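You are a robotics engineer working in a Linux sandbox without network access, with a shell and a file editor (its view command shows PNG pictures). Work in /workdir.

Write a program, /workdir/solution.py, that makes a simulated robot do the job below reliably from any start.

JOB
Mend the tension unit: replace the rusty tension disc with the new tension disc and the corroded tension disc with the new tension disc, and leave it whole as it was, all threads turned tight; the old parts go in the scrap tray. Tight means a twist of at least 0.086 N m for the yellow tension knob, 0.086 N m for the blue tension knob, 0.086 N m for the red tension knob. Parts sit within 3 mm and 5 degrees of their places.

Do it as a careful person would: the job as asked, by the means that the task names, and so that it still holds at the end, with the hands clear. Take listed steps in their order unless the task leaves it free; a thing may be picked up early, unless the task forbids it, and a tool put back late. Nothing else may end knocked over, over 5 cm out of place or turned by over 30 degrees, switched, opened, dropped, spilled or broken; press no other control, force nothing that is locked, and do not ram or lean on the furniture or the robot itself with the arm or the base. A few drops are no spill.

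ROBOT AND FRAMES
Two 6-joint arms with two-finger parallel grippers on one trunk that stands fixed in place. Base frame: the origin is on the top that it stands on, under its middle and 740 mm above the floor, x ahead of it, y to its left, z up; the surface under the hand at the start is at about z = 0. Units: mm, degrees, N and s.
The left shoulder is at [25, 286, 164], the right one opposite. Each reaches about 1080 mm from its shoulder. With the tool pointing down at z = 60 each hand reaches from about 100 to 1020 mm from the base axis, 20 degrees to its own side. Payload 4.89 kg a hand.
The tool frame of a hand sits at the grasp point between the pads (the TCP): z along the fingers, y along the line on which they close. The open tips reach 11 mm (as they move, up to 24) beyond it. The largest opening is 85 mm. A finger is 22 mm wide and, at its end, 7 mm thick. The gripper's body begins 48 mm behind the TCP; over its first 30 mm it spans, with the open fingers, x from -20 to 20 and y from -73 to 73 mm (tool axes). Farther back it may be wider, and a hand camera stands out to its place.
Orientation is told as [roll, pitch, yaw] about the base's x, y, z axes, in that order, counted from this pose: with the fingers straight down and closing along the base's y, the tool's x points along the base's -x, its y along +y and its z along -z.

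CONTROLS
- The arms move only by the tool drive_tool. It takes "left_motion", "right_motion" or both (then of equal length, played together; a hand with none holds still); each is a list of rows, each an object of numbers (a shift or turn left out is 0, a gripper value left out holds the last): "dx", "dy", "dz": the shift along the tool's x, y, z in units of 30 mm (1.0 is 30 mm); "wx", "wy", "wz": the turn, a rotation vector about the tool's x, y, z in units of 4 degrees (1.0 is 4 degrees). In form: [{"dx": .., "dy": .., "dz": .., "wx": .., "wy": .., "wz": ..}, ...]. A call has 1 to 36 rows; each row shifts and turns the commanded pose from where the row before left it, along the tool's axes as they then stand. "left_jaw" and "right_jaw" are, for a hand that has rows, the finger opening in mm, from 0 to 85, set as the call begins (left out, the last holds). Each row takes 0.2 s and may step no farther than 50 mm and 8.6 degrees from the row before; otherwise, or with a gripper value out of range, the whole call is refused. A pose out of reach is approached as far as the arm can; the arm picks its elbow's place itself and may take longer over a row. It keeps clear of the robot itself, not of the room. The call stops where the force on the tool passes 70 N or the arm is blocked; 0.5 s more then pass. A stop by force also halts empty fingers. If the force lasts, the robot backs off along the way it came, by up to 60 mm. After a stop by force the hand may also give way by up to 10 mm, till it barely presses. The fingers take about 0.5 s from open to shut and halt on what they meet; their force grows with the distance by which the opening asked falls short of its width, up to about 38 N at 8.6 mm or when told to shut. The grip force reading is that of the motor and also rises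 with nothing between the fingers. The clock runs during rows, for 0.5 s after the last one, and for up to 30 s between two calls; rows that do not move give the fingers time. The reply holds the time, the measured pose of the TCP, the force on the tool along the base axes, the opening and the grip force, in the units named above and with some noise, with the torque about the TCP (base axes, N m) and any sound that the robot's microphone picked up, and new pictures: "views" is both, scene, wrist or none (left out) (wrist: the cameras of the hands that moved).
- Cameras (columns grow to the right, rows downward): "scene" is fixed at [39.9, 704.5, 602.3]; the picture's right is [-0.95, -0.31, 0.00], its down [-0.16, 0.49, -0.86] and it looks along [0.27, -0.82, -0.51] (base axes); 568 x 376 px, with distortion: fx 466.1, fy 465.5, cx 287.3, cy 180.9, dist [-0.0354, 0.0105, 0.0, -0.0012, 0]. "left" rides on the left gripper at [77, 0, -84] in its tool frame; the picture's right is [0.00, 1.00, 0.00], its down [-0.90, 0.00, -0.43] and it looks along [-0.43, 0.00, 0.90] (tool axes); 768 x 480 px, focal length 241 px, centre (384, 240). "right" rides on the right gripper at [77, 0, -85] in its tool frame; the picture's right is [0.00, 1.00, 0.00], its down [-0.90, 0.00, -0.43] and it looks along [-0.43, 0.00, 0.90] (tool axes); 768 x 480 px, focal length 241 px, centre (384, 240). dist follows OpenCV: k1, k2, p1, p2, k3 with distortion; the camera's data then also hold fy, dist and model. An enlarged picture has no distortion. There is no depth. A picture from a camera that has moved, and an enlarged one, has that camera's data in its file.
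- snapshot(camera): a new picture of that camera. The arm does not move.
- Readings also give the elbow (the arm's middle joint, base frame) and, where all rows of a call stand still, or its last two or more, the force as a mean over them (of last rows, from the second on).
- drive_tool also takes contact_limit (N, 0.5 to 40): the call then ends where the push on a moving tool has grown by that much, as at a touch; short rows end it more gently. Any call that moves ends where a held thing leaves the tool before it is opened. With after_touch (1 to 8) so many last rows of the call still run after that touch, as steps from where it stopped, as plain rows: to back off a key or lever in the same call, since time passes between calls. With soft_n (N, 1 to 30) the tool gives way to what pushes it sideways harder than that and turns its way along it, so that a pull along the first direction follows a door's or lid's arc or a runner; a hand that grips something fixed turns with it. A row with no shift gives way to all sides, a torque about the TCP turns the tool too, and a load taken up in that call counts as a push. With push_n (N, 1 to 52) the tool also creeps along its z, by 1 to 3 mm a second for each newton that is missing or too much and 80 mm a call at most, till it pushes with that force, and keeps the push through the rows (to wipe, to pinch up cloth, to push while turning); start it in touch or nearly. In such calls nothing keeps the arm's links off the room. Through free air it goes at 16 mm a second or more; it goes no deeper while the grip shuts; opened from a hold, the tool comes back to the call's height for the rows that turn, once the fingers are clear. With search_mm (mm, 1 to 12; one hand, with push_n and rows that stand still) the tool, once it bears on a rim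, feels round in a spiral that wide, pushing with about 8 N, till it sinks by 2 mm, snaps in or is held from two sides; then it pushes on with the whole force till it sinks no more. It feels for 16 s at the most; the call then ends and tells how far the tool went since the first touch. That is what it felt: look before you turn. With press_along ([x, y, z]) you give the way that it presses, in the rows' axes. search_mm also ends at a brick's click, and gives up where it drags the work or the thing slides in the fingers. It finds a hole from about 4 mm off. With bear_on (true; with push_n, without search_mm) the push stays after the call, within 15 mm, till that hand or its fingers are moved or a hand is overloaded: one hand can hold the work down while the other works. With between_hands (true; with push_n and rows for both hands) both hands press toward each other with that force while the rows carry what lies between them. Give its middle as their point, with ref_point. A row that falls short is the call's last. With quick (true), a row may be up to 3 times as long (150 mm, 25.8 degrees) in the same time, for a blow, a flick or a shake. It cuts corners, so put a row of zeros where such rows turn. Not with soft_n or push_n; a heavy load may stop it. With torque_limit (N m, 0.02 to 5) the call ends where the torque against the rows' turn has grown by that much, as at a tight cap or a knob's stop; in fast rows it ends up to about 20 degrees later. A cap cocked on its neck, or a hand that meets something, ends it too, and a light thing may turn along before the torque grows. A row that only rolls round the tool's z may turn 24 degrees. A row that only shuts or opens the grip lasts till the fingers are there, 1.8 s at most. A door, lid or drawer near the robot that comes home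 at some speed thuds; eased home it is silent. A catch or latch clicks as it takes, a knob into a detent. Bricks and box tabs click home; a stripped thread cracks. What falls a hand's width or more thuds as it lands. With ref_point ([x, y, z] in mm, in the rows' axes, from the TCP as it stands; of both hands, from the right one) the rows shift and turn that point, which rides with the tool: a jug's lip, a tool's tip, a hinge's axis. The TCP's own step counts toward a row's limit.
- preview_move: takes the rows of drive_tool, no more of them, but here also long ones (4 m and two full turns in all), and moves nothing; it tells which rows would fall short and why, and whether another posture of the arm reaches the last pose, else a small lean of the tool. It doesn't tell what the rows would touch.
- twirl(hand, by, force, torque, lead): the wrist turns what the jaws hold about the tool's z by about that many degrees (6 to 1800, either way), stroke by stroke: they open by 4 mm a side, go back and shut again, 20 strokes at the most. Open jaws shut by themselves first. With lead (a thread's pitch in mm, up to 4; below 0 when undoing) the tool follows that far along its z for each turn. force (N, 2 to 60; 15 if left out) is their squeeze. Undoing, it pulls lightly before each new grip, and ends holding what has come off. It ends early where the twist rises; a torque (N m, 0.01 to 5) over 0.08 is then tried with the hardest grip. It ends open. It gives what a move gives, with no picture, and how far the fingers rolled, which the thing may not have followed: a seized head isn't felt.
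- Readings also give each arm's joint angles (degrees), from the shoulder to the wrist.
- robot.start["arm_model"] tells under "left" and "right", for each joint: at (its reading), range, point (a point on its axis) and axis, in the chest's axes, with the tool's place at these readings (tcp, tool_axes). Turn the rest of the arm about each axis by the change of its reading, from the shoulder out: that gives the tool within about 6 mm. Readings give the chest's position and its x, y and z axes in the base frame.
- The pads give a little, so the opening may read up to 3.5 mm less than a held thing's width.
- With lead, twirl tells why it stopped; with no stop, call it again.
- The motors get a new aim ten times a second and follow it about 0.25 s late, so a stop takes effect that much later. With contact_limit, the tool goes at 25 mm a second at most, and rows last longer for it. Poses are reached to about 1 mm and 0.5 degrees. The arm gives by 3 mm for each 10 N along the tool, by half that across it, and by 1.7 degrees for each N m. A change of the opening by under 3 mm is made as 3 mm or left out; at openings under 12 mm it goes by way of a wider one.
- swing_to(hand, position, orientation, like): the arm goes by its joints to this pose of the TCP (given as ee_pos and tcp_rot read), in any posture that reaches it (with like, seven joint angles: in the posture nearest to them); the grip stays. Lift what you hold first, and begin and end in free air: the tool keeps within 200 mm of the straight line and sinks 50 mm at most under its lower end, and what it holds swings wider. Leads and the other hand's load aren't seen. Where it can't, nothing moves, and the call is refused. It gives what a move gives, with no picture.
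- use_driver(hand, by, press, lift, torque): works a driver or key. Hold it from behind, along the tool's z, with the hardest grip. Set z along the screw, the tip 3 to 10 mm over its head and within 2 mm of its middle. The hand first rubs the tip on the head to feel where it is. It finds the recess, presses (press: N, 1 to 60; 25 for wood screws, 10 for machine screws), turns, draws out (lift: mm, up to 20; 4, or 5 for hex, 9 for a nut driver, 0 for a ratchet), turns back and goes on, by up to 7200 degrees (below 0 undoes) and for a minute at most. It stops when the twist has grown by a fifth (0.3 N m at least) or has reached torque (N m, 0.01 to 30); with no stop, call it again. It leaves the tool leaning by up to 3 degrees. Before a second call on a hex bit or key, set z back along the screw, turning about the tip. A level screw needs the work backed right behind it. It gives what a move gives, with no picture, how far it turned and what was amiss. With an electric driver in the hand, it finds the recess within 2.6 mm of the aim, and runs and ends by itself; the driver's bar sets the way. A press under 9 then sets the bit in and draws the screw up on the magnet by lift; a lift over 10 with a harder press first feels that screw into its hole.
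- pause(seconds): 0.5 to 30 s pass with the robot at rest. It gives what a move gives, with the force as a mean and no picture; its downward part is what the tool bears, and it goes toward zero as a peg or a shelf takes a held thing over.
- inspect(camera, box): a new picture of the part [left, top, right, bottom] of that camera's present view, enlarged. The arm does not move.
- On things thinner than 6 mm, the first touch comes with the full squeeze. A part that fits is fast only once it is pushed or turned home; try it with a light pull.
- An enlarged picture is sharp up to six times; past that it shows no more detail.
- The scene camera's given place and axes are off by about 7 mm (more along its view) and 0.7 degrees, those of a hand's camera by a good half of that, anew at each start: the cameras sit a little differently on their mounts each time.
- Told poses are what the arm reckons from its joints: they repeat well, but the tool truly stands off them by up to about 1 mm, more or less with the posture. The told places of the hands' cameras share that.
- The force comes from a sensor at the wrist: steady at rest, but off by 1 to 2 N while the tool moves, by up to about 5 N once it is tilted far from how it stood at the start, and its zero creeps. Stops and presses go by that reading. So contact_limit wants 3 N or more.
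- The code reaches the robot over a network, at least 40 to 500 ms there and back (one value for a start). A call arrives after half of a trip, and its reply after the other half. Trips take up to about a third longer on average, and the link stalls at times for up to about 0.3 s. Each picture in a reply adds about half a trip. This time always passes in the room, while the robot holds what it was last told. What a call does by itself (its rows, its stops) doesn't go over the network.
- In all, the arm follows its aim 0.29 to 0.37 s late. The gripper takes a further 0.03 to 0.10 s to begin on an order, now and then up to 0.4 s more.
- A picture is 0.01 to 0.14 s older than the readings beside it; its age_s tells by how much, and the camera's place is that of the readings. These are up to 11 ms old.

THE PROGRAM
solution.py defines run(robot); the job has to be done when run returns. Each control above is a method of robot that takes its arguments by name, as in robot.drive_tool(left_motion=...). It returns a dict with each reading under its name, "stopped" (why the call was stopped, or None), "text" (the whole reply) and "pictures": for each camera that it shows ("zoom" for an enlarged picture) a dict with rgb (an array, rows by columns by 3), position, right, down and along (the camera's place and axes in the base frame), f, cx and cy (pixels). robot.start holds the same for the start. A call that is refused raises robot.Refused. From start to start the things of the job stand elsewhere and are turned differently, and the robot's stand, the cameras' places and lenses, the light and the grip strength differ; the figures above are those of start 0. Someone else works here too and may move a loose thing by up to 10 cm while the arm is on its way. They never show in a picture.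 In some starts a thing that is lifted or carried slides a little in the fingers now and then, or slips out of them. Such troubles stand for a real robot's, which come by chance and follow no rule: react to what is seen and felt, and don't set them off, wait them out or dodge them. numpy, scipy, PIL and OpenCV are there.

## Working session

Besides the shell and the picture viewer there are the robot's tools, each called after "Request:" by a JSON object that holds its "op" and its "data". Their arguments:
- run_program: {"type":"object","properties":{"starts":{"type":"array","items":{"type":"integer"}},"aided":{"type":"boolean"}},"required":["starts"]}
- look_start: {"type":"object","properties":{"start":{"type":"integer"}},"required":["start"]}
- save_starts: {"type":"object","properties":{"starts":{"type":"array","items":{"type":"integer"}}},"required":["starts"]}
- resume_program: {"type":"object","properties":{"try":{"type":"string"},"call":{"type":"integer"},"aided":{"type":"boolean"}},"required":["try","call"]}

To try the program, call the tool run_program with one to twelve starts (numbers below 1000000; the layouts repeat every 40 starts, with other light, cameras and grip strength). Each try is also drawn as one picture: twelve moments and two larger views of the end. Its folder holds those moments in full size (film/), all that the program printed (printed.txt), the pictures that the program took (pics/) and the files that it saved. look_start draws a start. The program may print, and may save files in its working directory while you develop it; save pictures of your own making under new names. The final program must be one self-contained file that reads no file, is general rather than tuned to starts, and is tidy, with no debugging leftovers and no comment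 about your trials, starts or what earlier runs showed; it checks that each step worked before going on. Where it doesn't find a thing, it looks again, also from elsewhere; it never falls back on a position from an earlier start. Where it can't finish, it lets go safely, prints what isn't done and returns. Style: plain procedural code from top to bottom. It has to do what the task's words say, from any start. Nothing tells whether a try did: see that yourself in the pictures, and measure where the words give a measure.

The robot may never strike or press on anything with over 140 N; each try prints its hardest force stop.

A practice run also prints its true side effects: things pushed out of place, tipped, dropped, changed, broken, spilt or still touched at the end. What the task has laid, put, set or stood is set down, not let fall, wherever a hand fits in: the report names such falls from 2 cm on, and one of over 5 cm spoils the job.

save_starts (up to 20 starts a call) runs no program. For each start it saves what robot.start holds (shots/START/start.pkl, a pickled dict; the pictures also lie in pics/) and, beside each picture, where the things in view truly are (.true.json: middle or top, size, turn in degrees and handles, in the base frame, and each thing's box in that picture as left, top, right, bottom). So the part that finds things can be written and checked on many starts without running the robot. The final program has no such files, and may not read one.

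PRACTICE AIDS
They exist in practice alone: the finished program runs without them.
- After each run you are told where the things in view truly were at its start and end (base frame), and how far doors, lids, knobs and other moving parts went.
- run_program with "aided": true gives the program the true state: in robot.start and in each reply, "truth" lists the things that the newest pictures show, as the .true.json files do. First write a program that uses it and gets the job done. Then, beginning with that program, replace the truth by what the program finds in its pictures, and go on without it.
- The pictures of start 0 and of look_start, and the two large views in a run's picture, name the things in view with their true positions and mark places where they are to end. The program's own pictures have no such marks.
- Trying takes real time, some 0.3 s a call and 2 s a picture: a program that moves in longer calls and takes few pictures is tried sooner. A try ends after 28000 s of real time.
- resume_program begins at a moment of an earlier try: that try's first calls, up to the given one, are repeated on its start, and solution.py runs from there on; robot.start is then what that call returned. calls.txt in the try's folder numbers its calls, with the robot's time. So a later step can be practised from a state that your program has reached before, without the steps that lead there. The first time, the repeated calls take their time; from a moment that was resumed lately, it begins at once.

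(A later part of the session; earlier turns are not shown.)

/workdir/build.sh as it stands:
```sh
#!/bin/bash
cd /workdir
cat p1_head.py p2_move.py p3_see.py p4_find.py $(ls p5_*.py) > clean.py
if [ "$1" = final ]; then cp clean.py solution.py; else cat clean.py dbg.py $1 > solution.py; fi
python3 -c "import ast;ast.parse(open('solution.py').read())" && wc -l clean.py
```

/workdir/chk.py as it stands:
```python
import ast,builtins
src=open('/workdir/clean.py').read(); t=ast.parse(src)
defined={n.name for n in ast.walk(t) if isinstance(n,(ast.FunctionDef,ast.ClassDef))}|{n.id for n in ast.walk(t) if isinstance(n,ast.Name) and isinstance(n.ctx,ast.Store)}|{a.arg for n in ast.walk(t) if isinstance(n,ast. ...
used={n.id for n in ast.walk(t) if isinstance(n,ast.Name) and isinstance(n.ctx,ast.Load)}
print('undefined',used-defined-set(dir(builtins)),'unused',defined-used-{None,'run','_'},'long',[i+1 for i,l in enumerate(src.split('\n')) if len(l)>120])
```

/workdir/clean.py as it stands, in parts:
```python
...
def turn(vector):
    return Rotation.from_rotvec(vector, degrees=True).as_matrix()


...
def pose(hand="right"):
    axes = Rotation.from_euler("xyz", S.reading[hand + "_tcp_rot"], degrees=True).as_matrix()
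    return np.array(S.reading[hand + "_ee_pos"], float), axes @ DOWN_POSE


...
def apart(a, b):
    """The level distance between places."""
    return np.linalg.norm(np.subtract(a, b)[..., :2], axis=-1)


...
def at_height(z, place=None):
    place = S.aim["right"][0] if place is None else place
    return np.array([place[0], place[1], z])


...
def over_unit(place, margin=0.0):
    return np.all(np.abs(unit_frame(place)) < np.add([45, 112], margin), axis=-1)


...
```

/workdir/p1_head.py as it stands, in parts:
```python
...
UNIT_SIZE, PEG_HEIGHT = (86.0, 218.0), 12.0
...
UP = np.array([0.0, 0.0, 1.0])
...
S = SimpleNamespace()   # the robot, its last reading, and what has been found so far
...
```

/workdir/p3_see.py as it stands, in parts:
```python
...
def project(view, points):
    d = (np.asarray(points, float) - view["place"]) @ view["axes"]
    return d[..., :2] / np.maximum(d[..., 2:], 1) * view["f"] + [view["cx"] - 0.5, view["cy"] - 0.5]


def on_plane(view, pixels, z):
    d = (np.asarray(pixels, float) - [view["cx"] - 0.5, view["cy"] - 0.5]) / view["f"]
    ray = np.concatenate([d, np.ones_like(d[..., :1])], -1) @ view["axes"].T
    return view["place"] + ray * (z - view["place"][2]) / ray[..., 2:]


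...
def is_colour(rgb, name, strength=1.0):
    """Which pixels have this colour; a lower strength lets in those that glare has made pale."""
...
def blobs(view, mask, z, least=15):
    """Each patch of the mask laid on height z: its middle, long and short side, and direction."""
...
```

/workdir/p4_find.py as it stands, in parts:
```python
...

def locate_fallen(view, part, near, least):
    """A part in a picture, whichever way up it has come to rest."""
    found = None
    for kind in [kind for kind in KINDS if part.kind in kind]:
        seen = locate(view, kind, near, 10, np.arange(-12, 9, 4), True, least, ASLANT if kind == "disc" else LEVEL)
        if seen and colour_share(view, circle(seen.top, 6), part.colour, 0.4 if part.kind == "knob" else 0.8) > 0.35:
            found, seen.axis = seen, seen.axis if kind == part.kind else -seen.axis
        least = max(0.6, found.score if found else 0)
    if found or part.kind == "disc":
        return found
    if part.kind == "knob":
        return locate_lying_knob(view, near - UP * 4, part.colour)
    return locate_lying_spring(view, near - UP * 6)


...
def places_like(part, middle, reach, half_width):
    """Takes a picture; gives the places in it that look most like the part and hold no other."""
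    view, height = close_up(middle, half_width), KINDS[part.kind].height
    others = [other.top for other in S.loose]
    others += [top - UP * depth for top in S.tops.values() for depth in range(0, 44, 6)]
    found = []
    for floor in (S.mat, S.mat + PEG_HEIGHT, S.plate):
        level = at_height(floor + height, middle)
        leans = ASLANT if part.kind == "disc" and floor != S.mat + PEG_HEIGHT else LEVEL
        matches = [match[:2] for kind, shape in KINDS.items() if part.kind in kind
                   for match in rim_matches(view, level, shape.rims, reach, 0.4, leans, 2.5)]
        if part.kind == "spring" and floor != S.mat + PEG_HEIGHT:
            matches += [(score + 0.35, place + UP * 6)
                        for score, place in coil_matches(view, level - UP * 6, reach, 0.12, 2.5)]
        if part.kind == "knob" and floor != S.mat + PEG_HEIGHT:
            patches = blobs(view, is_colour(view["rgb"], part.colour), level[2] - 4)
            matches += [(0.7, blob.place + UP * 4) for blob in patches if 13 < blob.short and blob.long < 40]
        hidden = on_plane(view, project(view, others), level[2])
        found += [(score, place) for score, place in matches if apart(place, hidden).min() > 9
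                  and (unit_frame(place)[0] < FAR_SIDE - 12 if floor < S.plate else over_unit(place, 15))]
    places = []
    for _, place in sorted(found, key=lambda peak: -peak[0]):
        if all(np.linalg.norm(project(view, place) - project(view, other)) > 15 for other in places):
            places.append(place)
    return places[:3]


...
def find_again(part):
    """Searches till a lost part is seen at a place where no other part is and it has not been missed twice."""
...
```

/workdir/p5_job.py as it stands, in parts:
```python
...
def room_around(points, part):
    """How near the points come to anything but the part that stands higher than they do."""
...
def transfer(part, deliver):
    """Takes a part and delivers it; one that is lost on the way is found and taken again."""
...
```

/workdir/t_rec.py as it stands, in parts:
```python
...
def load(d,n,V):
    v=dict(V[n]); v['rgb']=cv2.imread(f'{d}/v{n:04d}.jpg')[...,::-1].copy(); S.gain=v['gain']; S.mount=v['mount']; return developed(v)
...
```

View /workdir/v/s35.png

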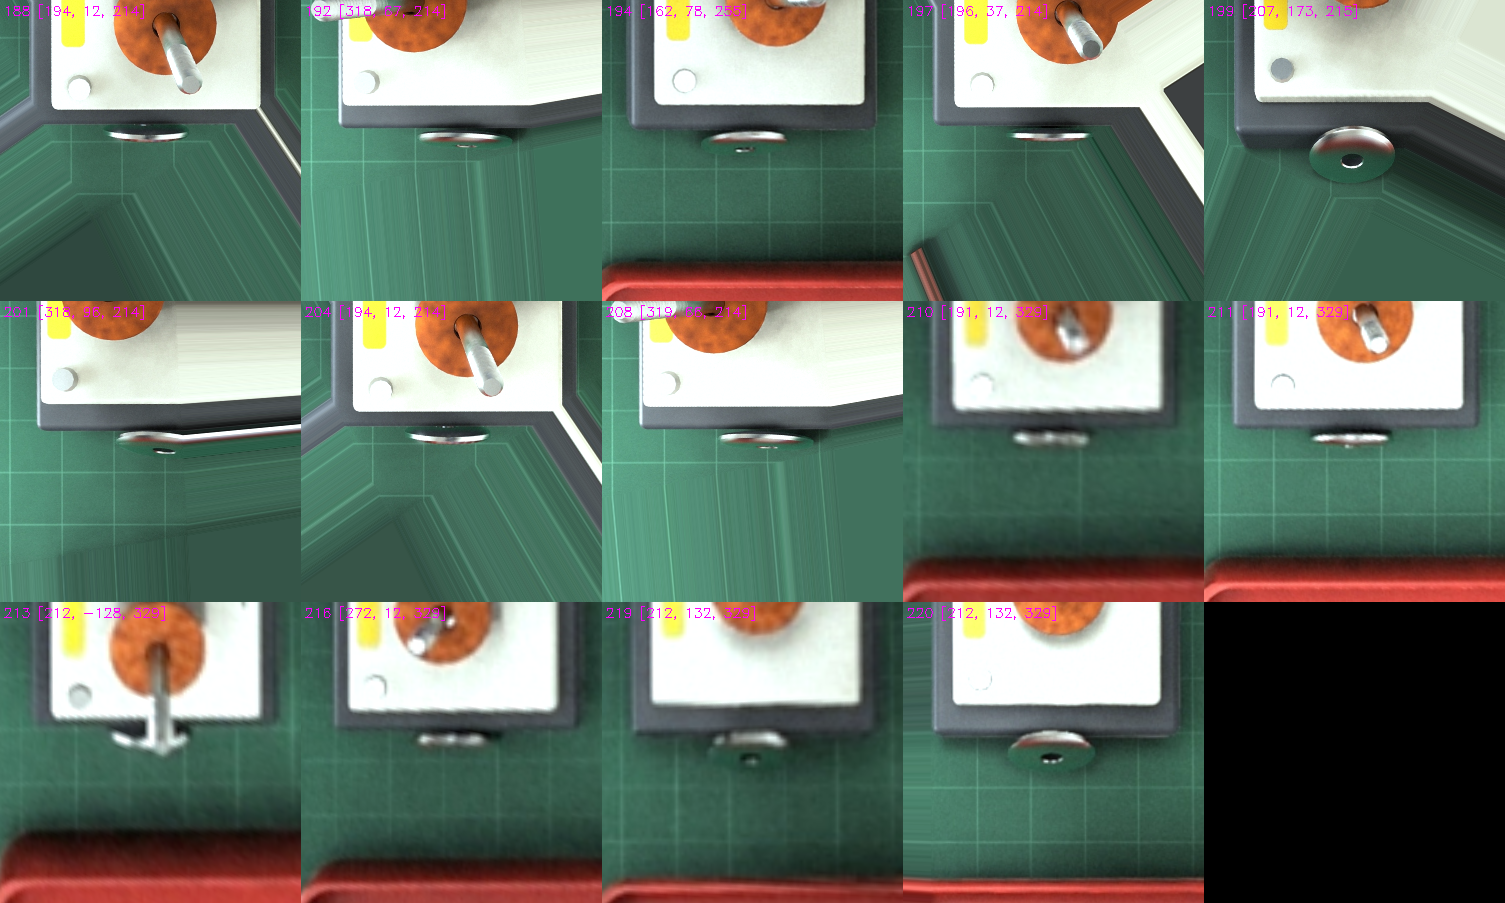

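```bash
cd /workdir && cat x5.py | head -70; sed -n 178,186p runs/024_start35/calls.txt | cut -c1-200
```

```text
# forced drops
_D=SimpleNamespace(rows=None,rng=None)
_drive=drive; _transfer=transfer
def drive(rows, hand="right", **options):
    if hand=='right' and S.held and _D.rows is not None and not options:
        if _D.rows>=len(rows): _D.rows-=len(rows)
        else:
            k,part,_D.rows=_D.rows,S.held,None
            if k: _drive(rows[:k])
            _p('FORCED DROP',part.name,unit_frame(pose()[0]).round(),pose()[0][2])
            S.reading=S.robot.drive_tool(right_motion=rows[k:k+2]+[row()],right_jaw=part.grip+7)
            S.aim['right']=pose()
            return _drive([row()]*2,right_jaw=KINDS[part.kind].width-9)
    return _drive(rows,hand,**options)
def transfer(part,deliver):
    if _D.rng is None: _D.rng=np.random.default_rng(int(abs(S.robot.start['right_ee_pos'][0])*1000))
    _D.rows=int(_D.rng.integers(1,17)) if _D.rng.random()<(0.7 if part.kind=='spring' else 0.3) else None
    _transfer(part,deliver)
    _D.rows=None
178 305.9 s drive_tool
179 307.1 s drive_tool
180 308.3 s drive_tool
181 310.1 s drive_tool
182 312.4 s drive_tool
183 314.0 s drive_tool
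184 314.4 s inspect
185 315.0 s inspect
186 316.9 s drive_tool
```

```bash
cd /workdir && python3 - <<'E'
s=open('p4_find.py').read()
s=s.replace('''def locate_fallen(view, part, near, least):''','''def standing_discs(view, part):
    """Discs that lean on edge against something, by their bright upper rims; each axis points to the free side."""
    bright = is_colour(view["rgb"], part.colour) & (view["rgb"].max(-1) > 150)
    found = []
    for rim in blobs(view, bright, S.mat + 26):
        if 16 < rim.long < 34 and rim.short < 0.45 * rim.long and not over_unit(rim.place, -10):
            under, normal = at_height(S.mat + 14, rim.place), turn(UP * rim.angle) @ [0, 1, 0]
            axis = max((normal, -normal), key=lambda side: room_around(np.array([under + 12 * side]), part))
            found.append(SimpleNamespace(top=under + 7 * axis, axis=axis))
    return found


def locate_fallen(view, part, near, least):''')
s=s.replace('''    if found or part.kind == "disc":
        return found
    if part.kind == "knob":''','''    if found:
        return found
    if part.kind == "disc":
        return next((disc for disc in standing_discs(view, part) if np.linalg.norm(disc.top - near) < 12), None)
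    if part.kind == "knob":''')
s=s.replace('''        if part.kind == "spring" and floor != S.mat + PEG_HEIGHT:
            matches +=''','''        if part.kind == "disc" and floor == S.mat:
            matches += [(0.45, disc.top) for disc in standing_discs(view, part)]
        if part.kind == "spring" and floor != S.mat + PEG_HEIGHT:
            matches +=''')
s=s.replace('''        hidden = on_plane(view, project(view, others), level[2])
        found += [(score, place) for score, place in matches if apart(place, hidden).min() > 9
''','''        hidden = on_plane(view, project(view, others), level[2])
        found += [(score, place) for score, place in matches if apart(place, hidden).min() > 9
''')
open('p4_find.py','w').write(s)
E
cat > x8.py <<'E'

# resume harness: carry on with the lost upper disc
def mend(to_do):
    st=_pk.load(open('/workdir/runs/024_start35/states.pkl','rb'))
    for k,v in _pk.loads(st[182]).items(): setattr(S,k,v)
    S.aim={h:pose(h) for h in('left','right')}
    part=S.stack[2]
    find_again(part)
    transfer(part,park)
E
./build.sh x8.py && cat > t_s2.py <<'E'
exec(open('t_rec.py').read().split("if __name__")[0])
d='runs/024_start35'; V=pickle.load(open(d+'/views.pkl','rb'))
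st=pickle.load(open(d+'/states.pkl','rb'))
for k,v in pickle.loads(st[182]).items(): setattr(S,k,v)
part=S.stack[2]; print(part.name,S.held)
for n in sorted(V):
    if n>183:
        v=load(d,n,V)
        print(n,round(v['f']),[(x.top.round(1).tolist(),x.axis.round(2).tolist()) for x in standing_discs(v,part)])
E
python3 t_s2.py
```

```text
1202 clean.py
yellow post's upper disc None
184 1446 []
185 1446 []
188 1446 [([172.8, 92.6, 22.8], [-1.0, 0.0, 0.0])]
190 1446 []
192 1446 []
194 723 [([217.2, 127.7, 22.8], [-0.01, 1.0, 0.0])]
197 1446 [([217.9, 127.6, 22.8], [-0.0, 1.0, 0.0])]
199 1446 [([219.5, 128.0, 22.8], [-0.14, 0.99, 0.0])]
201 1446 [([220.1, 127.7, 22.8], [-0.02, 1.0, 0.0])]
204 1446 []
206 1446 []
208 1446 []
210 241 [([532.4, 253.5, 22.8], [-0.59, 0.81, 0.0])]
211 578 [([217.6, 127.9, 22.8], [-0.02, 1.0, 0.0])]
213 241 []
214 578 []
216 241 [([329.1, -270.8, 22.8], [-0.01, -1.0, 0.0])]
217 578 []
219 241 [([426.4, 659.7, 22.8], [-0.86, 0.51, 0.0]), ([256.0, 512.2, 22.8], [-0.28, 0.96, 0.0]), ([249.0, 490.0, 22.8], [-0.72, 0.69, 0.0])]
220 578 [([254.6, 299.3, 22.8], [-0.01, 1.0, 0.0]), ([220.4, 127.8, 22.8], [-0.04, 1.0, 0.0]), ([172.9, 102.9, 22.8], [-1.0, 0.0, 0.0])]
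```

Request:
{"op": "resume_program", "data": {"try": "024_start35", "call": 182, "aided": true}}

```text
start 35: the program ran to its end; ended at 446 s after 64 calls; force stops 0; side effects: none; picture: runs/025_start35/film.png
truly, at the start (base frame, mm): tension disc middle [320.0, -160.0, 23.0], turned -90.0 degrees; tension disc middle [220.0, 75.0, 59.0], turned -90.0 degrees; tension spring middle [220.0, 75.0, 70.0], turned -90.0 degrees; tension disc middle [220.0, 10.0, 55.0], turned -90.0 degrees; tension disc middle [220.0, 10.0, 59.0], turned -90.0 degrees; tension spring middle [220.0, 10.0, 70.0], turned -90.0 degrees; tension disc middle [320.0, -230.0, 23.0], turned -90.0 degrees; tension disc middle [220.0, -55.0, 59.0], turned -90.0 degrees; tension spring middle [220.0, -55.0, 70.0], turned -90.0 degrees; yellow tension knob middle [220.0, 75.0, 87.0], turned -90.0 degrees; blue tension knob middle [220.0, 10.0, 87.0], turned -90.0 degrees; red tension knob middle [220.0, -55.0, 87.0], turned -90.0 degrees; rusty tension disc middle [220.0, 75.0, 55.0], turned -90.0 degrees; corroded tension disc middle [220.0, -55.0, 55.0], turned -90.0 degrees; tray top [240.0, 225.0, 13.0], turned 0.0 degrees; tension unit leaflet middle [526.0, 0.0, 133.0], turned -91.0 degrees
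truly, at the end (base frame, mm): tension disc middle [320.0, -160.0, 23.0], turned -90.0 degrees; tension disc middle [334.0, 11.0, 27.0], turned 85.0 degrees; tension spring middle [331.0, 68.0, 18.0], turned -90.0 degrees; tension disc middle [220.0, 10.0, 55.0], turned -90.0 degrees; tension disc middle [220.0, 10.0, 59.0], turned -90.0 degrees; tension spring middle [220.0, 10.0, 70.0], turned -90.0 degrees; tension disc middle [320.0, -230.0, 23.0], turned -90.0 degrees; tension disc middle [220.0, -55.0, 59.0], turned -90.0 degrees; tension spring middle [220.0, -55.0, 70.0], turned -90.0 degrees; yellow tension knob middle [335.0, 8.0, 17.0], turned 126.0 degrees; blue tension knob middle [220.0, 10.0, 87.0], turned -90.0 degrees; red tension knob middle [220.0, -55.0, 87.0], turned -90.0 degrees; rusty tension disc middle [220.0, 75.0, 55.0], turned -90.0 degrees; corroded tension disc middle [220.0, -55.0, 55.0], turned -90.0 degrees; tray top [240.0, 225.0, 13.0], turned 0.0 degrees; tension unit leaflet middle [526.0, 0.0, 133.0], turned -91.0 degrees
The tension unit is mended.
```

```bash
cd /workdir && cut -c1-230 runs/025_start35/log.txt | grep -v "^ *locate(" | head -70
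```

```text
> find_again({name=yellow post's upper disc, top=[220.27, 74.91, 115.15], axis=[0.0, 0.0, 1.0], offset=[0.36, -0.53, 19.15]}) t=312.4
  > pinpoint({name=yellow post's upper disc, top=[220.27, 74.91, 115.15], axis=[0.0, 0.0, 1.0], offset=[0.36, -0.53, 19.15]}, [220.47, 75.11, 60.75], 0.300) t=312.4
  > places_like({name=yellow post's upper disc, top=[220.27, 74.91, 115.15], axis=[0.0, 0.0, 1.0], offset=[0.36, -0.53, 19.15]}, [220.27, 74.91, 8.84], 120, 128) t=330.7
  places_like() = [[217.15, 127.78, 22.84], [194.67, 102.11, 42.84]]
  > pinpoint({name=yellow post's upper disc, top=[220.27, 74.91, 115.15], axis=[0.0, 0.0, 1.0], offset=[0.36, -0.53, 19.15]}, [217.15, 127.78, 22.84], 0.450) t=330.7
  pinpoint() = {top=[218.44, 128.78, 22.84], axis=[0.03, 1.0, 0.0]}
> pick({name=yellow post's upper disc, top=[218.44, 128.78, 22.84], axis=[0.03, 1.0, 0.0], offset=[0.36, -0.53, 19.15]}) t=338.6
  roomiest_grip({name=yellow post's upper disc, top=[218.44, 128.78, 22.84], axis=[0.03, 1.0, 0.0], offset=[0.36, -0.53, 19.15]}, []) = [90, 6]
  reach_for({name=yellow post's upper disc, top=[218.44, 128.78, 22.84], axis=[0.03, 1.0, 0.0], offset=[0.36, -0.53, 19.15]}, 7.500) = True
  . #24 t=361.1 [218.9, 135.1, 38.7] [-0.1, -0.2, -90.1] F [0.3, -0.2, -0.4] gap 29.6 
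> tip_over({name=yellow post's upper disc, top=[218.44, 128.78, 22.84], axis=[0.03, 1.0, 0.0], offset=[-6.26, -0.43, 15.88]}) t=361.1
  . #30 t=383.9 [331.8, -64.9, 31.1] [0.0, 57.1, -89.9] F [3.8, 4.6, 2.2] gap 29.6 stopped in row 27 (right hand): 
  . #31 t=385.7 [331.7, -64.8, 31.0] [-0.1, 57.1, -90.4] F [3.4, 4.9, 2.2] gap 39.9 
> find_again({name=yellow post's upper disc, top=[331.19, -48.09, 8.84], axis=[0.03, 1.0, 0.0], offset=[-6.26, -0.43, 15.88]}) t=385.7
  > places_like({name=yellow post's upper disc, top=[331.19, -48.09, 8.84], axis=[0.03, 1.0, 0.0], offset=[-6.26, -0.43, 15.88]}, [331.19, -48.09, 8.84], 120, 128) t=393.5
  places_like() = [[331.99, -56.89, 12.84]]
  > pinpoint({name=yellow post's upper disc, top=[331.19, -48.09, 8.84], axis=[0.03, 1.0, 0.0], offset=[-6.26, -0.43, 15.88]}, [331.99, -56.89, 12.84], 0.450) t=393.5
  pinpoint() = {top=[332.32, -57.15, 13.04], axis=[0.0, -0.01, 1.0], seen=0.766, score=0.796}
> pick({name=yellow post's upper disc, top=[332.32, -57.15, 13.04], axis=[0.0, -0.01, 1.0], offset=[-6.26, -0.43, 15.88]}) t=400.9
  roomiest_grip({name=yellow post's upper disc, top=[332.32, -57.15, 13.04], axis=[0.0, -0.01, 1.0], offset=[-6.26, -0.43, 15.88]}, []) = [0, 0]
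    . #47 t=419.8 [331.7, -56.7, 31.1] [0.0, 0.1, -0.3] F [0.5, 0.1, 0.3] gap 41.2 stopped in row 15 (right hand): 
  reach_for({name=yellow post's upper disc, top=[332.32, -57.15, 13.04], axis=[0.0, -0.01, 1.0], offset=[-6.26, -0.43, 15.88]}, 7.500) = True
  . #53 t=428.5 [331.9, -56.7, 32.1] [0.1, 0.0, -0.3] F [0.0, -0.1, 2.4] gap 29.6 
> park({name=yellow post's upper disc, top=[332.32, -57.15, 13.04], axis=[0.0, -0.01, 1.0], offset=[-0.42, -0.48, 19.06]}) t=428.5
  > set_down({name=yellow post's upper disc, top=[332.32, -57.15, 13.04], axis=[0.0, -0.01, 1.0], offset=[-0.42, -0.48, 19.06]}, [333.9, 10.77, 24.84]) t=432.0
    > look_in_hand({name=yellow post's upper disc, top=[332.32, -57.15, 13.04], axis=[0.0, -0.01, 1.0], offset=[-0.42, -0.48, 19.06]}) t=432.0
    look_in_hand() = True
    . #59 t=438.5 [334.2, 10.8, 48.5] [-0.2, 0.0, 0.1] F [0.6, 0.5, -0.1] gap 29.6 stopped in row 9 (right hand): 
    . #60 t=440.4 [334.2, 10.8, 48.4] [-0.2, 0.0, 0.1] F [0.4, 0.2, -0.2] gap 39.7 
  set_down() = True
> withdraw() t=441.9
mount [ 2.33 -3.54  4.5   0.03  0.31  0.19] real 185
```

View /workdir/runs/025_start35/film.png

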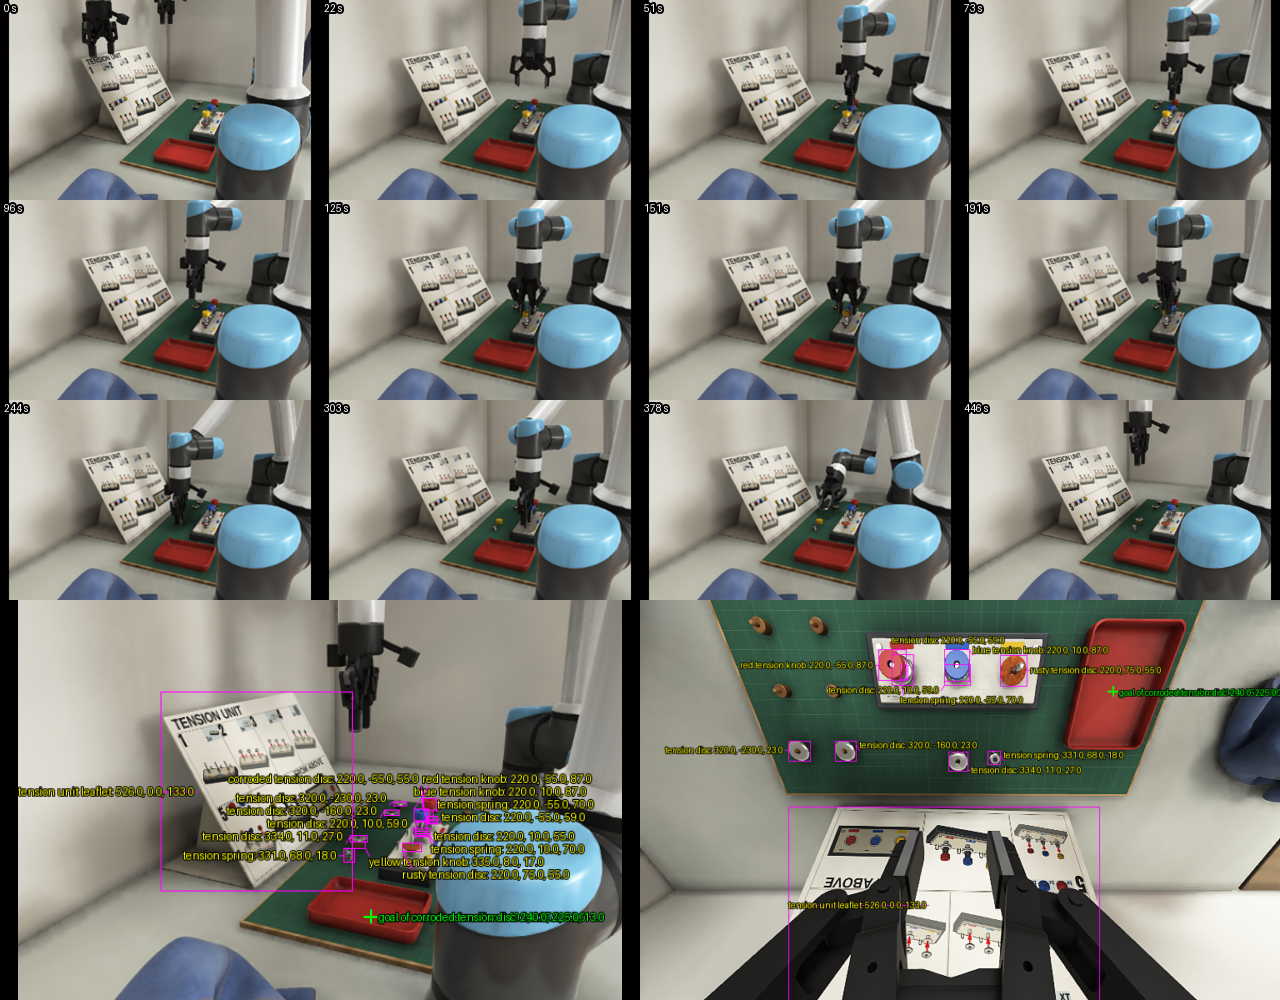

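```bash
cd /workdir && ./build.sh && python3 chk.py
```

```text
1202 clean.py
undefined set() unused set() long []
```

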